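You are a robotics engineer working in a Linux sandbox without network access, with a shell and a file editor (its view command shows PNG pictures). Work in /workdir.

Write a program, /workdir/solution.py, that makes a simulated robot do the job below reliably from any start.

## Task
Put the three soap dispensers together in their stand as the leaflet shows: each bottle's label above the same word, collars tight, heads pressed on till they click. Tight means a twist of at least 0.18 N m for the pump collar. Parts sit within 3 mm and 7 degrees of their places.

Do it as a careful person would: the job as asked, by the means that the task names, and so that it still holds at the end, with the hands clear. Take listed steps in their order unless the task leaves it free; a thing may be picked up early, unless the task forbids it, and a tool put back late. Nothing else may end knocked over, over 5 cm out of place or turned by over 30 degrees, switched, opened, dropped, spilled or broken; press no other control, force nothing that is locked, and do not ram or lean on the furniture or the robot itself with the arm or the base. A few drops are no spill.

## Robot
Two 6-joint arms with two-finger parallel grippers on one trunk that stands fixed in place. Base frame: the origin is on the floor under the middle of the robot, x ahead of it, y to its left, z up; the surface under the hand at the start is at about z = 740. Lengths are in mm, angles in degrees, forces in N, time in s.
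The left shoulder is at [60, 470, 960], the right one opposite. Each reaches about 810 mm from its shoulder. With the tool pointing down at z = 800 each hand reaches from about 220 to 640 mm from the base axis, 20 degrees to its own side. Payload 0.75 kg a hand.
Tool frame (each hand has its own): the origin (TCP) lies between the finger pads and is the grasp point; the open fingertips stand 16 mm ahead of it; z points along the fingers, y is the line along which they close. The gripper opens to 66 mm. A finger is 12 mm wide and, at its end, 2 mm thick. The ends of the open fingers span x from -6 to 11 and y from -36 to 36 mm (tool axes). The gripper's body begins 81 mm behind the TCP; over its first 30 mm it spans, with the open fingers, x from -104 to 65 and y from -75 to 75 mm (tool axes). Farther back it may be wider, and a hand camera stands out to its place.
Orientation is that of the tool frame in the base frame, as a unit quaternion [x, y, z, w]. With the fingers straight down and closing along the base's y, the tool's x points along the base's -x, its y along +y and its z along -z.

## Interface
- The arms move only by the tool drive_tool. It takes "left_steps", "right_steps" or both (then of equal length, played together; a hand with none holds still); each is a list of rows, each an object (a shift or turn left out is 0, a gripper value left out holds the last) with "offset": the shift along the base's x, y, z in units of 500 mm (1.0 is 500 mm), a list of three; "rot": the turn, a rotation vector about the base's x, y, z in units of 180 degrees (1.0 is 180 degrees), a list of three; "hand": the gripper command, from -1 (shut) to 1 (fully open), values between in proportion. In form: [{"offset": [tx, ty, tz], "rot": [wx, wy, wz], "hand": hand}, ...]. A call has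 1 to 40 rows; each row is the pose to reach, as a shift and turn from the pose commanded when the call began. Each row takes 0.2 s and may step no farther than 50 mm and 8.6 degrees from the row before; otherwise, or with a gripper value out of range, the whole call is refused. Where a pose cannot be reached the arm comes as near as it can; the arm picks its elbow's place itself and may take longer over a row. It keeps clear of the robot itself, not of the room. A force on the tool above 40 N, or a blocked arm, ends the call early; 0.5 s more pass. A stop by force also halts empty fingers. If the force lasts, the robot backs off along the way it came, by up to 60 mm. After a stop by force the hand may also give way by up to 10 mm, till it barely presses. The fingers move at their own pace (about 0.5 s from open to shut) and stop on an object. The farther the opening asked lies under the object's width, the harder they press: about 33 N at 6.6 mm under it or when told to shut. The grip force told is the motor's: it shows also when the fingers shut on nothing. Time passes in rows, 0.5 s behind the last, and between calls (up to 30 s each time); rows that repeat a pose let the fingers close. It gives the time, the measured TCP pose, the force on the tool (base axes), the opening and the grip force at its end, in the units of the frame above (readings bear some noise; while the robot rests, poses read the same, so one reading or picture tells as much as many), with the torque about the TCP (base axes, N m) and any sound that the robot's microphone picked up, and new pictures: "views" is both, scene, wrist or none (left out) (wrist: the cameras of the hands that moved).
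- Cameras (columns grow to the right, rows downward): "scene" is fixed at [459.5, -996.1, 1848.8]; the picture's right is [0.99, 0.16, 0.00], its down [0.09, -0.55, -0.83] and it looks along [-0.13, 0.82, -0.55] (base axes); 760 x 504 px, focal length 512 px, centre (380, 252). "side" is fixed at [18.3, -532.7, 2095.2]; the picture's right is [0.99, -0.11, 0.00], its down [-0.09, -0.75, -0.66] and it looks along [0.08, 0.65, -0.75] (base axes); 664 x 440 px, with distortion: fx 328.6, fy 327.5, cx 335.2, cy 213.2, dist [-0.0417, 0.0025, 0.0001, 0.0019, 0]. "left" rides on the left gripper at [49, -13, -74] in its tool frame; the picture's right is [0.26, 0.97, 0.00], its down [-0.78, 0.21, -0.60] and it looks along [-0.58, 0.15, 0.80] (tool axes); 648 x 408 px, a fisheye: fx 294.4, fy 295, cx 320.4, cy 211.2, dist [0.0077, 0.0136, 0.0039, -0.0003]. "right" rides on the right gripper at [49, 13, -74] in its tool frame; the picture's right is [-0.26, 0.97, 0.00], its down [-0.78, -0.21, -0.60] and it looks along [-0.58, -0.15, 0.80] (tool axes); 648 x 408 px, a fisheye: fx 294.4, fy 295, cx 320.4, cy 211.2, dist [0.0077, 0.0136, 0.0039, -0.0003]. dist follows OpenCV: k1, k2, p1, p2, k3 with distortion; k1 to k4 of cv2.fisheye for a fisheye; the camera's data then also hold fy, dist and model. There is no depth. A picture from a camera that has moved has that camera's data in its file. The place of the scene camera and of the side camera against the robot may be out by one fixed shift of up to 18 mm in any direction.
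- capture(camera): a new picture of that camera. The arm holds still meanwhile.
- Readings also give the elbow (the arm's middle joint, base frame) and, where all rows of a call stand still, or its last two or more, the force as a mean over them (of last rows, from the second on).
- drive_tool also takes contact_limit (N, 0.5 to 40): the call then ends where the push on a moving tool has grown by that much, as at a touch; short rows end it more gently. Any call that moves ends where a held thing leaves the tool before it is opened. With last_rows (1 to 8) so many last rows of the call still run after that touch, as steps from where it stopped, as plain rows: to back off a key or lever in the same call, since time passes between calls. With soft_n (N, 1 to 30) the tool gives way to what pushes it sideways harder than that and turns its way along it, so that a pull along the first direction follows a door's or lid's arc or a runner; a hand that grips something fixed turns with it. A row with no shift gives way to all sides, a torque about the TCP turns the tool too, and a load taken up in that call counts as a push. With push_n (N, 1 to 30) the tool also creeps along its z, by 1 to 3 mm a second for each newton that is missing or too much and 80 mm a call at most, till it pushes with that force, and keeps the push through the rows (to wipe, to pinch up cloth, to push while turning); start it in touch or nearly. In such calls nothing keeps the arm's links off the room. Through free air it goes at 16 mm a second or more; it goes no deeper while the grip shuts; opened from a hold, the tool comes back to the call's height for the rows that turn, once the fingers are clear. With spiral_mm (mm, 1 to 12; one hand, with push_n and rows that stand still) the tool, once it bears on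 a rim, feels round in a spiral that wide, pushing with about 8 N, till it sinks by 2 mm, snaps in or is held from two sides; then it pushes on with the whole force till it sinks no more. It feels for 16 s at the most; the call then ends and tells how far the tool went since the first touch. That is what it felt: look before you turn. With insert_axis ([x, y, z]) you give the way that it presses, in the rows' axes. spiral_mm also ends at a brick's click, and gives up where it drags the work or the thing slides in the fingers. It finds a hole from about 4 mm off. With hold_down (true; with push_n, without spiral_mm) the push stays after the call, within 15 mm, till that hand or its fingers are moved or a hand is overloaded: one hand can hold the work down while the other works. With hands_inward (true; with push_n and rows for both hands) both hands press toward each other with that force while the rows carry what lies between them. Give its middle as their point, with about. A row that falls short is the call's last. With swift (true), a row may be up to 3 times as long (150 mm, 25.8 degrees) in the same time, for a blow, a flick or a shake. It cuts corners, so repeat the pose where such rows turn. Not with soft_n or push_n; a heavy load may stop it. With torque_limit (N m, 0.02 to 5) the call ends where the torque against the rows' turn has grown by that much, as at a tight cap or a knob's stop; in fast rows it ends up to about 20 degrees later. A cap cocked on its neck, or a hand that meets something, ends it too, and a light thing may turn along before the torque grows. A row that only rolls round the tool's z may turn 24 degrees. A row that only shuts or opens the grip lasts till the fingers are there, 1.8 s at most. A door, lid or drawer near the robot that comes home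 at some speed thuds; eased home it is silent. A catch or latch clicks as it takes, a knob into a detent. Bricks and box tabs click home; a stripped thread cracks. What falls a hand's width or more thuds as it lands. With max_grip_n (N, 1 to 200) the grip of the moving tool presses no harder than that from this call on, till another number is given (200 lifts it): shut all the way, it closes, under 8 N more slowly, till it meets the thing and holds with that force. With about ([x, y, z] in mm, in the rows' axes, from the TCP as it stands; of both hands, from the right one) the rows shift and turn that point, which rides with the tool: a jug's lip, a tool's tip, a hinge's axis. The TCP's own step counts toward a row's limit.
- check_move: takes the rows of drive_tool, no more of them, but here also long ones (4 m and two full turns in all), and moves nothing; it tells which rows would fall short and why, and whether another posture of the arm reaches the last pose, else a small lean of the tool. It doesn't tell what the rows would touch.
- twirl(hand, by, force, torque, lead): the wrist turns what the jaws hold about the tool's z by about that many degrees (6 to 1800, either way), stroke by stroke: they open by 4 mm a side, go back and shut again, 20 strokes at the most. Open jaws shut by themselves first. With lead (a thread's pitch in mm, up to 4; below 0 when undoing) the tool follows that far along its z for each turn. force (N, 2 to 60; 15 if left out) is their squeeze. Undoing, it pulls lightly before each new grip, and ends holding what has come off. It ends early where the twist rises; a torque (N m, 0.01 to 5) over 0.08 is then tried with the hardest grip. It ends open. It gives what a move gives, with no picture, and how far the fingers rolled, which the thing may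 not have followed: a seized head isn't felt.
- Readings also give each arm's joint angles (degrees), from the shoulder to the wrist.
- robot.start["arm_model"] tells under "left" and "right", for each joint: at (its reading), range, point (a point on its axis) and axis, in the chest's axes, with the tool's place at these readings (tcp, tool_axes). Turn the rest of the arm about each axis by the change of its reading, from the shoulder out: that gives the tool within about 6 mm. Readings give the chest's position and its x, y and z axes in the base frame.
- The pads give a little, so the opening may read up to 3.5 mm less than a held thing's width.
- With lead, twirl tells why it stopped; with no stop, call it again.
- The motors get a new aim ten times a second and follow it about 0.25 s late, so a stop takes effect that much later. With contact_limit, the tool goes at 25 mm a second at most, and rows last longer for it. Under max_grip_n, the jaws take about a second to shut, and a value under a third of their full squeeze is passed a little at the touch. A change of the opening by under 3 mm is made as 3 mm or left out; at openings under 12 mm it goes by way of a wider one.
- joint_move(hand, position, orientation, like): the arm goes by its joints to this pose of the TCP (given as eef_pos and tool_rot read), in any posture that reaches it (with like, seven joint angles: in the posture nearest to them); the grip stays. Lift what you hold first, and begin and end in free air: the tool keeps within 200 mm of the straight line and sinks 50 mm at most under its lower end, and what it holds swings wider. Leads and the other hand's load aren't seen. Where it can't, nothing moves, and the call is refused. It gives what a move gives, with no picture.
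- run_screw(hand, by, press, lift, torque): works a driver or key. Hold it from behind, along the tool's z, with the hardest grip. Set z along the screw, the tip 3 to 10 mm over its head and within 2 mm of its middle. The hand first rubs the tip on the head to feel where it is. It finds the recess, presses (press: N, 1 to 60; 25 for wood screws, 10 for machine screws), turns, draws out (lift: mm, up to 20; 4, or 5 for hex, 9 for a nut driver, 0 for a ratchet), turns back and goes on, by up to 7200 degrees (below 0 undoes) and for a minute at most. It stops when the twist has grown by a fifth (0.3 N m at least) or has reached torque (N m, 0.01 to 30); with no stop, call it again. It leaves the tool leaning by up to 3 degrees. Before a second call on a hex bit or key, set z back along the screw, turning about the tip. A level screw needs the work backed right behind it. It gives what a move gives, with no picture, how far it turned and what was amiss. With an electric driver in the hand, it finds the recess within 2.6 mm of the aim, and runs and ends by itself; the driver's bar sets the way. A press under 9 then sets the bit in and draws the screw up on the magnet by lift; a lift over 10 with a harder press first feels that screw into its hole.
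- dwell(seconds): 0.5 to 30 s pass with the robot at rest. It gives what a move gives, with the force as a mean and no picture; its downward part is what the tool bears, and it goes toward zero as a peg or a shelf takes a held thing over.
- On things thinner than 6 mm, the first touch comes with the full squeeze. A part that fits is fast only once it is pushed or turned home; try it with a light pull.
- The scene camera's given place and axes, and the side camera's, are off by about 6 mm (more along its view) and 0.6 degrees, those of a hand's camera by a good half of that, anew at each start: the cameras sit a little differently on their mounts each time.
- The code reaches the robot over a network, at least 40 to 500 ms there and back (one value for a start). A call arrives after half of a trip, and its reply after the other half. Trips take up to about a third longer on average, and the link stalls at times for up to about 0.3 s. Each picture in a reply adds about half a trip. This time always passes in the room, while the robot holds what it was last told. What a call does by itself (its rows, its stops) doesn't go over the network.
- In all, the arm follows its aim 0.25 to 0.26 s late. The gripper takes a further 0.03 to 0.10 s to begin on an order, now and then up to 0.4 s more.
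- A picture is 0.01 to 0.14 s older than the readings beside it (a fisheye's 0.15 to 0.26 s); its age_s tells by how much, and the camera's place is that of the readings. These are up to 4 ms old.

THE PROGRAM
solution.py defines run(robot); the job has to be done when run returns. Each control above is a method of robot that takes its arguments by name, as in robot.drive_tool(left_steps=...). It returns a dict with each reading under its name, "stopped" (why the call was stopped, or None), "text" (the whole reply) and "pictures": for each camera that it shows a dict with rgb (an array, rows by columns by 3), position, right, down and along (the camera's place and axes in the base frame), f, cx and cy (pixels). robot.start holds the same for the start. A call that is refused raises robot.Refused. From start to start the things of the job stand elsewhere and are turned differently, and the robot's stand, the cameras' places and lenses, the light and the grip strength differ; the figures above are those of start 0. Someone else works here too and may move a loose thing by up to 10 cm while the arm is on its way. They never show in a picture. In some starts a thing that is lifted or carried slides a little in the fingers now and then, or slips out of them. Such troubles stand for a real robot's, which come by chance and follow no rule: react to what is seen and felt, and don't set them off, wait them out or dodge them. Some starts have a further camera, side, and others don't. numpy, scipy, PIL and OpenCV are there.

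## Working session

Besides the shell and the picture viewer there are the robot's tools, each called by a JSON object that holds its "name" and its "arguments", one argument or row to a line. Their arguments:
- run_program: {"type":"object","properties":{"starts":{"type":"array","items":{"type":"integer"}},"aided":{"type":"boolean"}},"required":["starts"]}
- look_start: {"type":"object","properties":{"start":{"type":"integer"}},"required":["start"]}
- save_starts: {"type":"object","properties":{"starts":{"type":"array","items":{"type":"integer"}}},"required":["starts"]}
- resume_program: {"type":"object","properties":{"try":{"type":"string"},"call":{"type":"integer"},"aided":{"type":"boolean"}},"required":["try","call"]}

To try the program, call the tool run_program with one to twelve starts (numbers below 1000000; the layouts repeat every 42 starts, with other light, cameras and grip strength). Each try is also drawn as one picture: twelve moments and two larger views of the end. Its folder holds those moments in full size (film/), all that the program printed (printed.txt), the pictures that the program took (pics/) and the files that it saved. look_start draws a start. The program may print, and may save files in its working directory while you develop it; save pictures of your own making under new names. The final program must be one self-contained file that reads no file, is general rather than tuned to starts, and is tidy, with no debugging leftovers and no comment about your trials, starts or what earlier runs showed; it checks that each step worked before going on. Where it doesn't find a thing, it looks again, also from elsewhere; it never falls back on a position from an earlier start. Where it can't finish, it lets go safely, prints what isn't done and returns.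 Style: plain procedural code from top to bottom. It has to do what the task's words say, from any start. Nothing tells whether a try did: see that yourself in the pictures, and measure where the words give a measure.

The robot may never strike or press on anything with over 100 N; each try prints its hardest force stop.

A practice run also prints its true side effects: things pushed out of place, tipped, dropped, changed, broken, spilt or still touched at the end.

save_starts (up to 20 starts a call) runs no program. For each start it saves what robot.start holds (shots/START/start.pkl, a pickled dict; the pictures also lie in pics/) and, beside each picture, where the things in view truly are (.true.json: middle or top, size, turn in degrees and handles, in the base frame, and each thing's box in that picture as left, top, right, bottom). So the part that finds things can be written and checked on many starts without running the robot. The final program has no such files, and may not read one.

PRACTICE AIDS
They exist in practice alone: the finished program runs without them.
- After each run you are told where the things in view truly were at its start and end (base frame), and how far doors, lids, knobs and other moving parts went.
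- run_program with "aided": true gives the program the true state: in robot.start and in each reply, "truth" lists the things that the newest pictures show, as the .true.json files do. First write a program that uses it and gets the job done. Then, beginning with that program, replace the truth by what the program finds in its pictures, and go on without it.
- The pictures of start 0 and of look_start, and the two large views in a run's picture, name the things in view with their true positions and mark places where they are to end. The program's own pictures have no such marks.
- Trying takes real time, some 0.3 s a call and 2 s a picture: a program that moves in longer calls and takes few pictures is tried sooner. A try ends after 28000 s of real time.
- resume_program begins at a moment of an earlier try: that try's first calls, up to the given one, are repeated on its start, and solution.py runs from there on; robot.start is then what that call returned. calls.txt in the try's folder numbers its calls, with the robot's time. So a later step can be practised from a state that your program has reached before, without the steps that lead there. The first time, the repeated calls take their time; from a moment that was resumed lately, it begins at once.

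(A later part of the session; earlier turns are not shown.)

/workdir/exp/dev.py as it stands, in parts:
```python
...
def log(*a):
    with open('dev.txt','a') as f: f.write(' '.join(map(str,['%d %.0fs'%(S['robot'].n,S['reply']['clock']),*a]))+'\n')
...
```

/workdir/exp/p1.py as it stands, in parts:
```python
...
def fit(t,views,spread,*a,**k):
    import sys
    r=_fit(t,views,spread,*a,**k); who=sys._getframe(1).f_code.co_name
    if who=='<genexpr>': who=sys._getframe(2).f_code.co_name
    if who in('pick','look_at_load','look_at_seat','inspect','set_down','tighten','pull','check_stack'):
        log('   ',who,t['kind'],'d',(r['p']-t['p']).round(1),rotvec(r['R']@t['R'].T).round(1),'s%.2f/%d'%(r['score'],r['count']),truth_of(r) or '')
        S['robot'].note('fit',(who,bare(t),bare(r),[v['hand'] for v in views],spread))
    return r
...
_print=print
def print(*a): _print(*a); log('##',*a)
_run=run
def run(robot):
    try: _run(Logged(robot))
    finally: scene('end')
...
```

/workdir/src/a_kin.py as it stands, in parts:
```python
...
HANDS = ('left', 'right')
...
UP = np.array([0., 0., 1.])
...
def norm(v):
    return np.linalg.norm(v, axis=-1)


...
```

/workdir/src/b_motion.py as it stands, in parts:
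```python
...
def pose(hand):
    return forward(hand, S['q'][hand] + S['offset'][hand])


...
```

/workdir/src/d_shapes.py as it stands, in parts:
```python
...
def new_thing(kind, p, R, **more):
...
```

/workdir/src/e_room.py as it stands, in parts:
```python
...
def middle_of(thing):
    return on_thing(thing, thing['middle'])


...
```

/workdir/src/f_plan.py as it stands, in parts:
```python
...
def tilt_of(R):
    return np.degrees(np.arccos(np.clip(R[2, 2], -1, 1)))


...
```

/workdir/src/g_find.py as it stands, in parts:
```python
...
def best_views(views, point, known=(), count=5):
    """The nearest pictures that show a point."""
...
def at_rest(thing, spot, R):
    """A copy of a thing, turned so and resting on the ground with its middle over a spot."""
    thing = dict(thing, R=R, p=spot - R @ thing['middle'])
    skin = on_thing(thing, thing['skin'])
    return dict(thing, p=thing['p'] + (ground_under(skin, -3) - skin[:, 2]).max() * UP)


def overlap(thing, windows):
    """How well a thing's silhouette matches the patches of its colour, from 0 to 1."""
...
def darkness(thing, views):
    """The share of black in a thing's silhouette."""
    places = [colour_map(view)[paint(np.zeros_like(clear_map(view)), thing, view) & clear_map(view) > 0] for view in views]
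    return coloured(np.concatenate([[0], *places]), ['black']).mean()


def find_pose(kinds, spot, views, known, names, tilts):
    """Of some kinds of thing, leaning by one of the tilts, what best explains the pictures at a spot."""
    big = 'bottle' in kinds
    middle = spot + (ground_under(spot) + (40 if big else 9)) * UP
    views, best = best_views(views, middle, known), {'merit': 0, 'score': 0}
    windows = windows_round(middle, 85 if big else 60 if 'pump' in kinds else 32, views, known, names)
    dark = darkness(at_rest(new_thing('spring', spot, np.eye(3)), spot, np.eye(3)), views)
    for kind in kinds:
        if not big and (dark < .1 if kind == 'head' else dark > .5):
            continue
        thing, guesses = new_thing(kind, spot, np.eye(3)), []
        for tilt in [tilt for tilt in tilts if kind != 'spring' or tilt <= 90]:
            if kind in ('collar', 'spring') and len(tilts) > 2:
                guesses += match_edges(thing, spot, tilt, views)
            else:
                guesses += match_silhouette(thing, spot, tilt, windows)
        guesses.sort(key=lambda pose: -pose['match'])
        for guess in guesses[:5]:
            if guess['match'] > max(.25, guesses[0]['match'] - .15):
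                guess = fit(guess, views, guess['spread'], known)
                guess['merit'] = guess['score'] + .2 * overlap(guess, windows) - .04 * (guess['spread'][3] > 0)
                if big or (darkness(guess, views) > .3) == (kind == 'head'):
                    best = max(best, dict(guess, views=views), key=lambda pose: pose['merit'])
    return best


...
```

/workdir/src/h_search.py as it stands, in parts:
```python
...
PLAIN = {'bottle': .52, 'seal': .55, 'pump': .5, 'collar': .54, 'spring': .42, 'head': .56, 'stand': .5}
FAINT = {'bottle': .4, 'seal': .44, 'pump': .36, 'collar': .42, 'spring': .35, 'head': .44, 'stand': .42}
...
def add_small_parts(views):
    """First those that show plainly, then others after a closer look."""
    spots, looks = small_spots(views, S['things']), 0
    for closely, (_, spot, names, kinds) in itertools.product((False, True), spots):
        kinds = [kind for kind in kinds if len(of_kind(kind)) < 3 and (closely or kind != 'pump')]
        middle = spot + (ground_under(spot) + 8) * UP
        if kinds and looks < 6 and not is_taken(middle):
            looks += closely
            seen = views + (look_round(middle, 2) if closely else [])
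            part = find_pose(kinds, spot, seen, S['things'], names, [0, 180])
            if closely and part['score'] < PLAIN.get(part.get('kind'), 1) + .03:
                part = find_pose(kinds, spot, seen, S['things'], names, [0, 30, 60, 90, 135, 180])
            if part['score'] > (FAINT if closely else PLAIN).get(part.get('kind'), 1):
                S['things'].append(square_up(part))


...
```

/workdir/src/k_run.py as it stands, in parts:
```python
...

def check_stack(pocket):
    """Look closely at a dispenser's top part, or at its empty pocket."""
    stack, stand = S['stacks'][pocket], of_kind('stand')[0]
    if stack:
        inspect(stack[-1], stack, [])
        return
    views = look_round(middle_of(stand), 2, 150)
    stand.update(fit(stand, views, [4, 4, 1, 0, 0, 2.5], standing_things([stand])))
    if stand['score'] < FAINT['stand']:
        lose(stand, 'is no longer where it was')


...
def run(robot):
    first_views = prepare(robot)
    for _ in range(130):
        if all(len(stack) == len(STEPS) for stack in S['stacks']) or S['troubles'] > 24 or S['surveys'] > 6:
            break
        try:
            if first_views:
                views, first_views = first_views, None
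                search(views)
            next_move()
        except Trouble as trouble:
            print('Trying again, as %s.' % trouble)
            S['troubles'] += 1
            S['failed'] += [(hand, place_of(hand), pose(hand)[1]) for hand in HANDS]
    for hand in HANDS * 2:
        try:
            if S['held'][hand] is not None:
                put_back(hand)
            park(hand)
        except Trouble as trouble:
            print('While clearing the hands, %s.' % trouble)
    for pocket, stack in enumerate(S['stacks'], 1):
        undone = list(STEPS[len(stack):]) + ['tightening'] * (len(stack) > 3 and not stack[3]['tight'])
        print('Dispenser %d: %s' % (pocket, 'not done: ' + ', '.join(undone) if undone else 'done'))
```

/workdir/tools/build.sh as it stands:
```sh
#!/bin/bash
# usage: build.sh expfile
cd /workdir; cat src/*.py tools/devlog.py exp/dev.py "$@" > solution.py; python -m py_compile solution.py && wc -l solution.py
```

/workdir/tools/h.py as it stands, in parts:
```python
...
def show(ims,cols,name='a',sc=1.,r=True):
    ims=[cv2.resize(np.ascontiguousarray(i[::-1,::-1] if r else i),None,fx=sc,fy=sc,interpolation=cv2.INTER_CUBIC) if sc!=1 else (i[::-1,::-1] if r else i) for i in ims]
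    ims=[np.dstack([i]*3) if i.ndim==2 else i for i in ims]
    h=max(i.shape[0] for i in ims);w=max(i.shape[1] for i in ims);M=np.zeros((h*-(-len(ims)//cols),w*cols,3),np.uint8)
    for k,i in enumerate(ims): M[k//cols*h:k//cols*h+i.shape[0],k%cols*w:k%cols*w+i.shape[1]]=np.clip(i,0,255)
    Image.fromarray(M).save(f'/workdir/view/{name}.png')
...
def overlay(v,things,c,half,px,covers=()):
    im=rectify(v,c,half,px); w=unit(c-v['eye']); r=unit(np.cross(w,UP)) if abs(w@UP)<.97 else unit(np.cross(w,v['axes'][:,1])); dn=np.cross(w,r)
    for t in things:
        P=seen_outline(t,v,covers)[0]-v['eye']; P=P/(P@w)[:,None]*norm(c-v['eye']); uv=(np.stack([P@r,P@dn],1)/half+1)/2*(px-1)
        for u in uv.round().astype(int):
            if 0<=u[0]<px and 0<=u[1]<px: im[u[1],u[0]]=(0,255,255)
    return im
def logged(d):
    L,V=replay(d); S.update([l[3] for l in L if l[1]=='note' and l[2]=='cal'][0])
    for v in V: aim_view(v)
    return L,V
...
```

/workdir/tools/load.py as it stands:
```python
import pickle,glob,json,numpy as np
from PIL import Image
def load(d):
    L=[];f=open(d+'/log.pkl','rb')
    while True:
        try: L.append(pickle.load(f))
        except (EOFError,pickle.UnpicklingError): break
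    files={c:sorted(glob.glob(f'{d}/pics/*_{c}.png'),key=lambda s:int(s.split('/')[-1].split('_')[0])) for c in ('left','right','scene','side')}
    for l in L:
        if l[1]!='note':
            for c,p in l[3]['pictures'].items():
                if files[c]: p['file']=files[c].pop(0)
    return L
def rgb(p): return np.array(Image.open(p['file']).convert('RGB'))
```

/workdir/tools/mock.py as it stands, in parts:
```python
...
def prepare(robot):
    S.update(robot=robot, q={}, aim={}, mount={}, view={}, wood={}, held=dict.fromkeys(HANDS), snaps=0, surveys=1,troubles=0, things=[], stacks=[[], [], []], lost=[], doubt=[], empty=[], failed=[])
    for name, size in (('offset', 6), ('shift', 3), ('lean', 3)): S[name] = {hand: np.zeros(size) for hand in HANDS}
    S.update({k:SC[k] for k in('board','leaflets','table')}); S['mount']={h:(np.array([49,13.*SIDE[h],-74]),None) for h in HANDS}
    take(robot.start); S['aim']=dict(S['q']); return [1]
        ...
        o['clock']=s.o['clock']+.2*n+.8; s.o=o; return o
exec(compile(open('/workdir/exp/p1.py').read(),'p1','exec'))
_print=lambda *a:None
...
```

View /workdir/view/a.png

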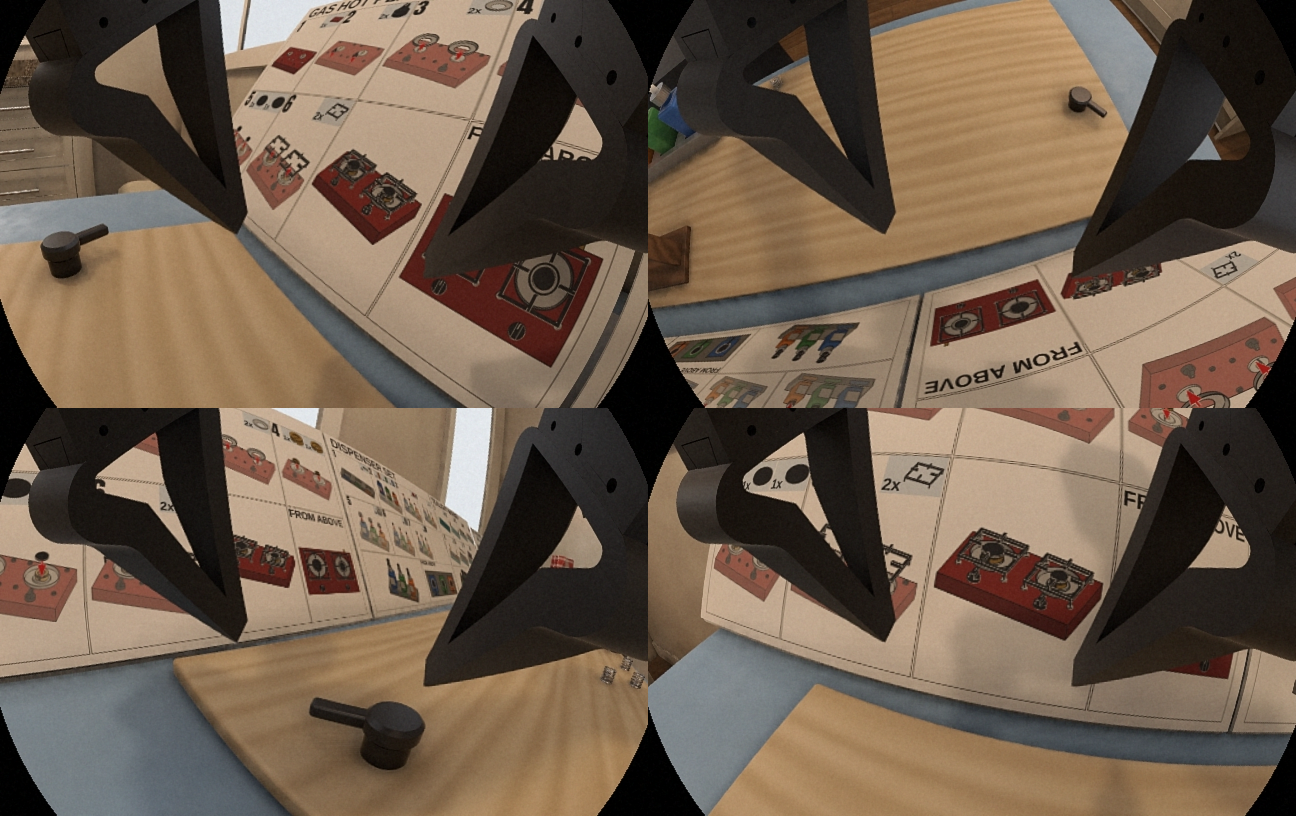

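```bash
cd /workdir && grep "pose \[\|searched\|looked" runs/016_start1020/dev.txt | head -24 | cut -c1-170; cat > /tmp/t.py <<'E'
exec(open('/workdir/tools/h.py').read())
L,V=logged('runs/016_start1020')
P=[l for l in L if l[1]=='note' and l[2]=='pose' and norm(l[3][1][:2]-[629,490])<25][0]
t=P[3][4]; t=dict(new_thing(t['kind'],t['p'],t['R']))
Vs=best_views([v for v in V if v['n']<=P[0]],middle_of(t),[])
print([round(fit(t,[v],[0]*6,rounds=0)['score'],2) for v in Vs],[int(norm(v['eye']-t['p'])) for v in Vs])
show([overlay(v,[t],middle_of(t),35,220) for v in Vs],5,r=False)
E
python /tmp/t.py
```

```text
11 58s pose [365. 485.] ['bottle'] 1 bottle [361.5 481.1 753. ] yaw 9 tilt 0 merit 0.80 score 0.65
11 58s pose [420. 620.] ['bottle'] 1 bottle [415.9 619.4 752.9] yaw 46 tilt 0 merit 0.83 score 0.67
11 58s pose [517.5 467.5] ['bottle'] 1 bottle [522.3 464.  753.5] yaw 3 tilt 0 merit 0.80 score 0.64
11 58s pose [592.5 240. ] ['seal'] 2 seal [589.2 239.5 754.4] yaw -46 tilt 0 merit 0.86 score 0.69
11 58s pose [415. 255.] ['seal'] 2 seal [416.  254.7 753.8] yaw 1 tilt 0 merit 0.87 score 0.69
11 58s pose [300. 365.] ['seal'] 2 seal [301.6 367.1 753.4] yaw 1 tilt 0 merit 0.86 score 0.68
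11 58s pose [337.5 -37.5] ['collar', 'head', 'spring'] 2 head [338.7 -40.4 752.6] yaw 125 tilt 0 merit 0.85 score 0.69
11 58s pose [382.5  37.5] ['collar', 'head', 'spring'] 2 head [380.6  37.6 752.5] yaw -10 tilt 0 merit 0.84 score 0.68
11 58s pose [ 422.5 -182.5] ['collar', 'head', 'spring'] 2 head [ 419.2 -184.   752.2] yaw 13 tilt 0 merit 0.78 score 0.63
11 58s pose [550. 540.] ['collar', 'spring'] 2 collar [543.9 537.6 753.9] yaw -7 tilt 0 merit 0.85 score 0.69
11 58s pose [607.5 337.5] ['collar', 'spring'] 2 collar [605.  338.9 754. ] yaw 10 tilt 0 merit 0.80 score 0.68
11 58s pose [627.5 492.5] ['collar', 'spring'] 2 spring [629.3 490.7 756.2] yaw 23 tilt 0 merit 0.64 score 0.59
11 58s pose [340.   27.5] ['collar', 'spring'] 2 spring [336.8  28.5 753.8] yaw -23 tilt 0 merit 0.63 score 0.47
11 58s pose [412.5 180. ] ['collar', 'spring'] 2 spring [412.2 180.  754.2] yaw 1 tilt 0 merit 0.70 score 0.52
11 58s pose [312.5 215. ] ['collar'] 2 collar [312.3 213.6 751.8] yaw 3 tilt 0 merit 0.37 score 0.32
11 58s pose [370. 450.] ['collar'] 2 - merit 0.00 score 0.00
11 58s pose [305. 665.] ['collar'] 2 - merit 0.00 score 0.00
11 58s pose [302.5 630. ] ['collar'] 2 - merit 0.00 score 0.00
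11 58s pose [ 270. -210.] ['collar'] 2 - merit 0.00 score 0.00
11 58s pose [ 312.5 -215. ] ['collar'] 2 - merit 0.00 score 0.00
11 58s pose [ 572.5 -225. ] ['collar'] 2 - merit 0.00 score 0.00
11 58s pose [ 365.  -217.5] ['collar'] 2 - merit 0.00 score 0.00
11 58s pose [ 412.5 -220. ] ['collar'] 2 - merit 0.00 score 0.00
11 58s pose [405. 665.] ['collar'] 2 - merit 0.00 score 0.00
[0.49, 0.65, 0.64, 0.64, 0.56] [334, 367, 398, 416, 467]
```

View /workdir/view/a.png

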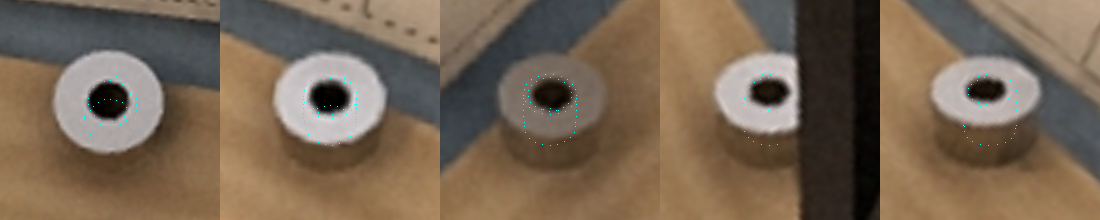

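```bash
cd /workdir && sed -n 60,120p tools/h.py; cat tools/mkscenes.py; cat > /tmp/t.py <<'E'
exec(open('/workdir/tools/h.py').read())
L,V=logged('runs/016_start1020')
P=[l for l in L if l[1]=='note' and l[2]=='pose' and norm(l[3][1][:2]-[629,490])<25][0]
kinds,spot,names,tilts,_,known=P[3]; known=[dict(new_thing(t['kind'],t['p'],t['R'])) for t in known]
_f=fit
def fit(t,*a,**k):
    r=_f(t,*a,**k); print(t['kind'],t['p'].round(1),round(tilt_of(t['R'])),'match %.2f'%t.get('match',0),r['p'].round(1),'%.2f'%r['score'],'dark %.2f'%darkness(r,a[0])); return r
print(names); find_pose(kinds,spot,[v for v in V if v['n']<=P[0]],known,names,tilts)
Vs=best_views([v for v in V if v['n']<=P[0]],spot+760*UP,known)
fit(at_rest(new_thing('collar',spot,np.eye(3)),spot,np.eye(3)),Vs,[4,4,1.5,0,0,0],known)
E
python /tmp/t.py
```

```text
def view_at(V,n,h=None): return [v for v in V if v['n']<=n and (h is None or v['hand']==h)][-1]
def survey_of(d):
    """calibrated survey views and the start's truth"""
    r=int(os.path.basename(d)[:3])
    if r==8: L,V=calibrated(d,12,12); n=12
    elif r==9: L,V=calibrated(d,10,12); n=10
    else:
        n=[l[0] for l in load(d) if l[1]=='note' and l[2]=='cal'][0]; L,V=replay(d,n); S.update([l[3] for l in L if l[1]=='note' and l[2]=='cal'][0])
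        for v in V: aim_view(v)
    T=[]
    for t in truths([l for l in L if l[0]<=n]):
        if not any(u['name']==t['name'] and norm(np.subtract(u['centre'],t['centre']))<6 for u in T): T.append(t)
    return V,T
def all_runs():
    D={}
    for d in sorted(glob.glob('/workdir/runs/0*')):
        if 8<=int(os.path.basename(d)[:3])<=14: D.setdefault(int(d.split('start')[1])%42,[]).append(d)
    return D
def rebuilt(t): return dict(new_thing(t['kind'],t['p'],t['R']),**t) if 'kind' in t else t
def searched(d):
    """log, all views, with the run's calibration and room"""
    L,V=replay(d); S.update([l[3] for l in L if l[1]=='note' and l[2]=='cal'][0]); S['things']=[]
    for v in V: aim_view(v)
    return L,V
def true_near(L,n,p,r=30):
    for l in L[::-1]:
        if l[1]!='note' and l[0]<=n:
            c=[t for t in l[3].get('truth') or [] if norm(np.subtract(t['centre'],p)[:2])<r and 'leaflet' not in t['name'] and 'board' not in t['name']]
            if c: return min(c,key=lambda t:norm(np.subtract(t['centre'],p)[:2]))
exec(open('/workdir/tools/h.py').read())
D=all_runs()
for d in sorted(glob.glob('/workdir/runs/015_*')): D.setdefault(int(d.split('start')[1])%42,[]).append(d)
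for k in sorted(D)[int(sys.argv[1])::2]:
    d=D[k][-1]; t0=time.process_time()
    if '015_' in d: L,VV=searched(d); n=[l[0] for l in L if l[1]=='note' and l[2]=='cal'][0]; V=[v for v in VV if v['n']<=n]; more=[v for v in VV if v['n']>n]; T=truths([l for l in L if l[0]<=n])
    else:
        V,T=survey_of(d); more=[]; S['wood']={}; learn_wood(V); find_board(V); find_leaflets(V,matched_rays(V))
    S.update(things=[],stacks=[[],[],[]],empty=[])
    def look_round(p,*a,**k): return [v for v in more if norm(v['eye']-p)<230]
    search(V); keep={n:S[n] for n in('board','leaflets','table')}
    pickle.dump(dict(keep,things=[{n:v for n,v in t.items() if n!='views'} for t in S['things']]),open('/tmp/scene%d.pkl'%k,'wb'))
    out=[]
    for t in S['things']:
        if t['kind'] in('rack','pump','stand'): continue
        c=[u for u in T if [v for n,v in KIND.items() if n in u['name']][:1]==[t['kind']] and 'board' not in u['name'] and norm((np.array(u['centre'])-middle_of(t))[:2])<28]
        if not c or is_tilted(t) or (c[0]['tilt'] or 0)>5: out.append('%s%s t%.0f s%.2f true %s'%(t['kind'],middle_of(t)[:2].round(),tilt_of(t['R']),t['score'],c[0]['tilt'] if c else '?'))
    print(k,len(S['things']),[n for n in GRIPS if len(of_kind(n))<3],out,'%.0fs'%(time.process_time()-t0),flush=True)
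('grey', 'black')
collar [637.9 482.5 753.3] 0 match 0.30 [636.6 482.5 755.1] 0.38 dark 0.06
collar [637.9 482.5 771.3] 180 match 0.30 [630.2 490.  771.8] 0.52 dark 0.06
spring [632.6 488.4 753.3] 0 match 0.29 [629.3 490.7 756.2] 0.59 dark 0.17
collar [627.5 492.5 753.3] 0 match 0.00 [628.9 490.8 753.9] 0.71 dark 0.06
```

```bash
cd /workdir && cat > tools/sub.py <<'E'
def sub(f,a,b):
    s=open('/workdir/src/'+f).read(); assert s.count(a)==1,(f,a,s.count(a)); open('/workdir/src/'+f,'w').write(s.replace(a,b))
E
python - <<'E'
exec(open('tools/sub.py').read())
sub('g_find.py','''        for guess in guesses[:5]:
            if guess['match'] > max(.25, guesses[0]['match'] - .15):
                guess = fit(guess, views, guess['spread'], known)
                guess['merit'] = guess['score'] + .2 * overlap(guess, windows) - .04 * (guess['spread'][3] > 0)
                if big or (darkness(guess, views) > .3) == (kind == 'head'):
                    best = max(best, dict(guess, views=views), key=lambda pose: pose['merit'])
''','''        guesses = [guess for guess in guesses[:5] if guess['match'] > max(.25, guesses[0]['match'] - .15)]
        if kind in ('collar', 'spring', 'seal'):
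            guesses.append(dict(at_rest(thing, spot, np.eye(3)), spread=[4, 4, 1.5, 0, 0, 0]))
        for guess in guesses:
            guess = fit(guess, views, guess['spread'], known)
            guess['merit'] = guess['score'] + .2 * overlap(guess, windows) - .04 * (guess['spread'][3] > 0)
            if big or (darkness(guess, views) > .3) == (kind == 'head'):
                best = max(best, guess, key=lambda pose: pose['merit'])
''')
sub('h_search.py',"if part['score'] > (FAINT if closely else PLAIN).get(part.get('kind'), 1):","if part['score'] > (max(.4, FAINT.get(part.get('kind'), 1)) if closely else PLAIN.get(part.get('kind'), 1)):")
sub('k_run.py',"S['troubles'] > 24","S['troubles'] > MOST_TROUBLES")
sub('k_run.py',"def check_stack","MOST_TROUBLES = 24\n\n\ndef check_stack")
s=open('tools/mock.py').read().replace("q={}, aim={}, mount","q={}, aim={}, trims=dict.fromkeys(HANDS,0), mount"); open('tools/mock.py','w').write(s)
s=open('exp/p1.py').read().replace("def print(*a): _print(*a); log('##',*a)","def print(*a):\n    log('##',*a)\n    if a[0].startswith('Disp'): _print(*a)\nMOST_TROUBLES=9"); open('exp/p1.py','w').write(s)
E
grep -n "\['views'\]\|'views'" src/*.py; python tools/mock.py 6 12; tools/build.sh exp/p1.py
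```

```text
6 20 [6, 6, 6] relays 6 pulls 1 troubles 0 calls 316 t 710 cpu 28 []
12 20 [6, 6, 6] relays 6 pulls 1 troubles 0 calls 320 t 769 cpu 44 []
2112 solution.py
```

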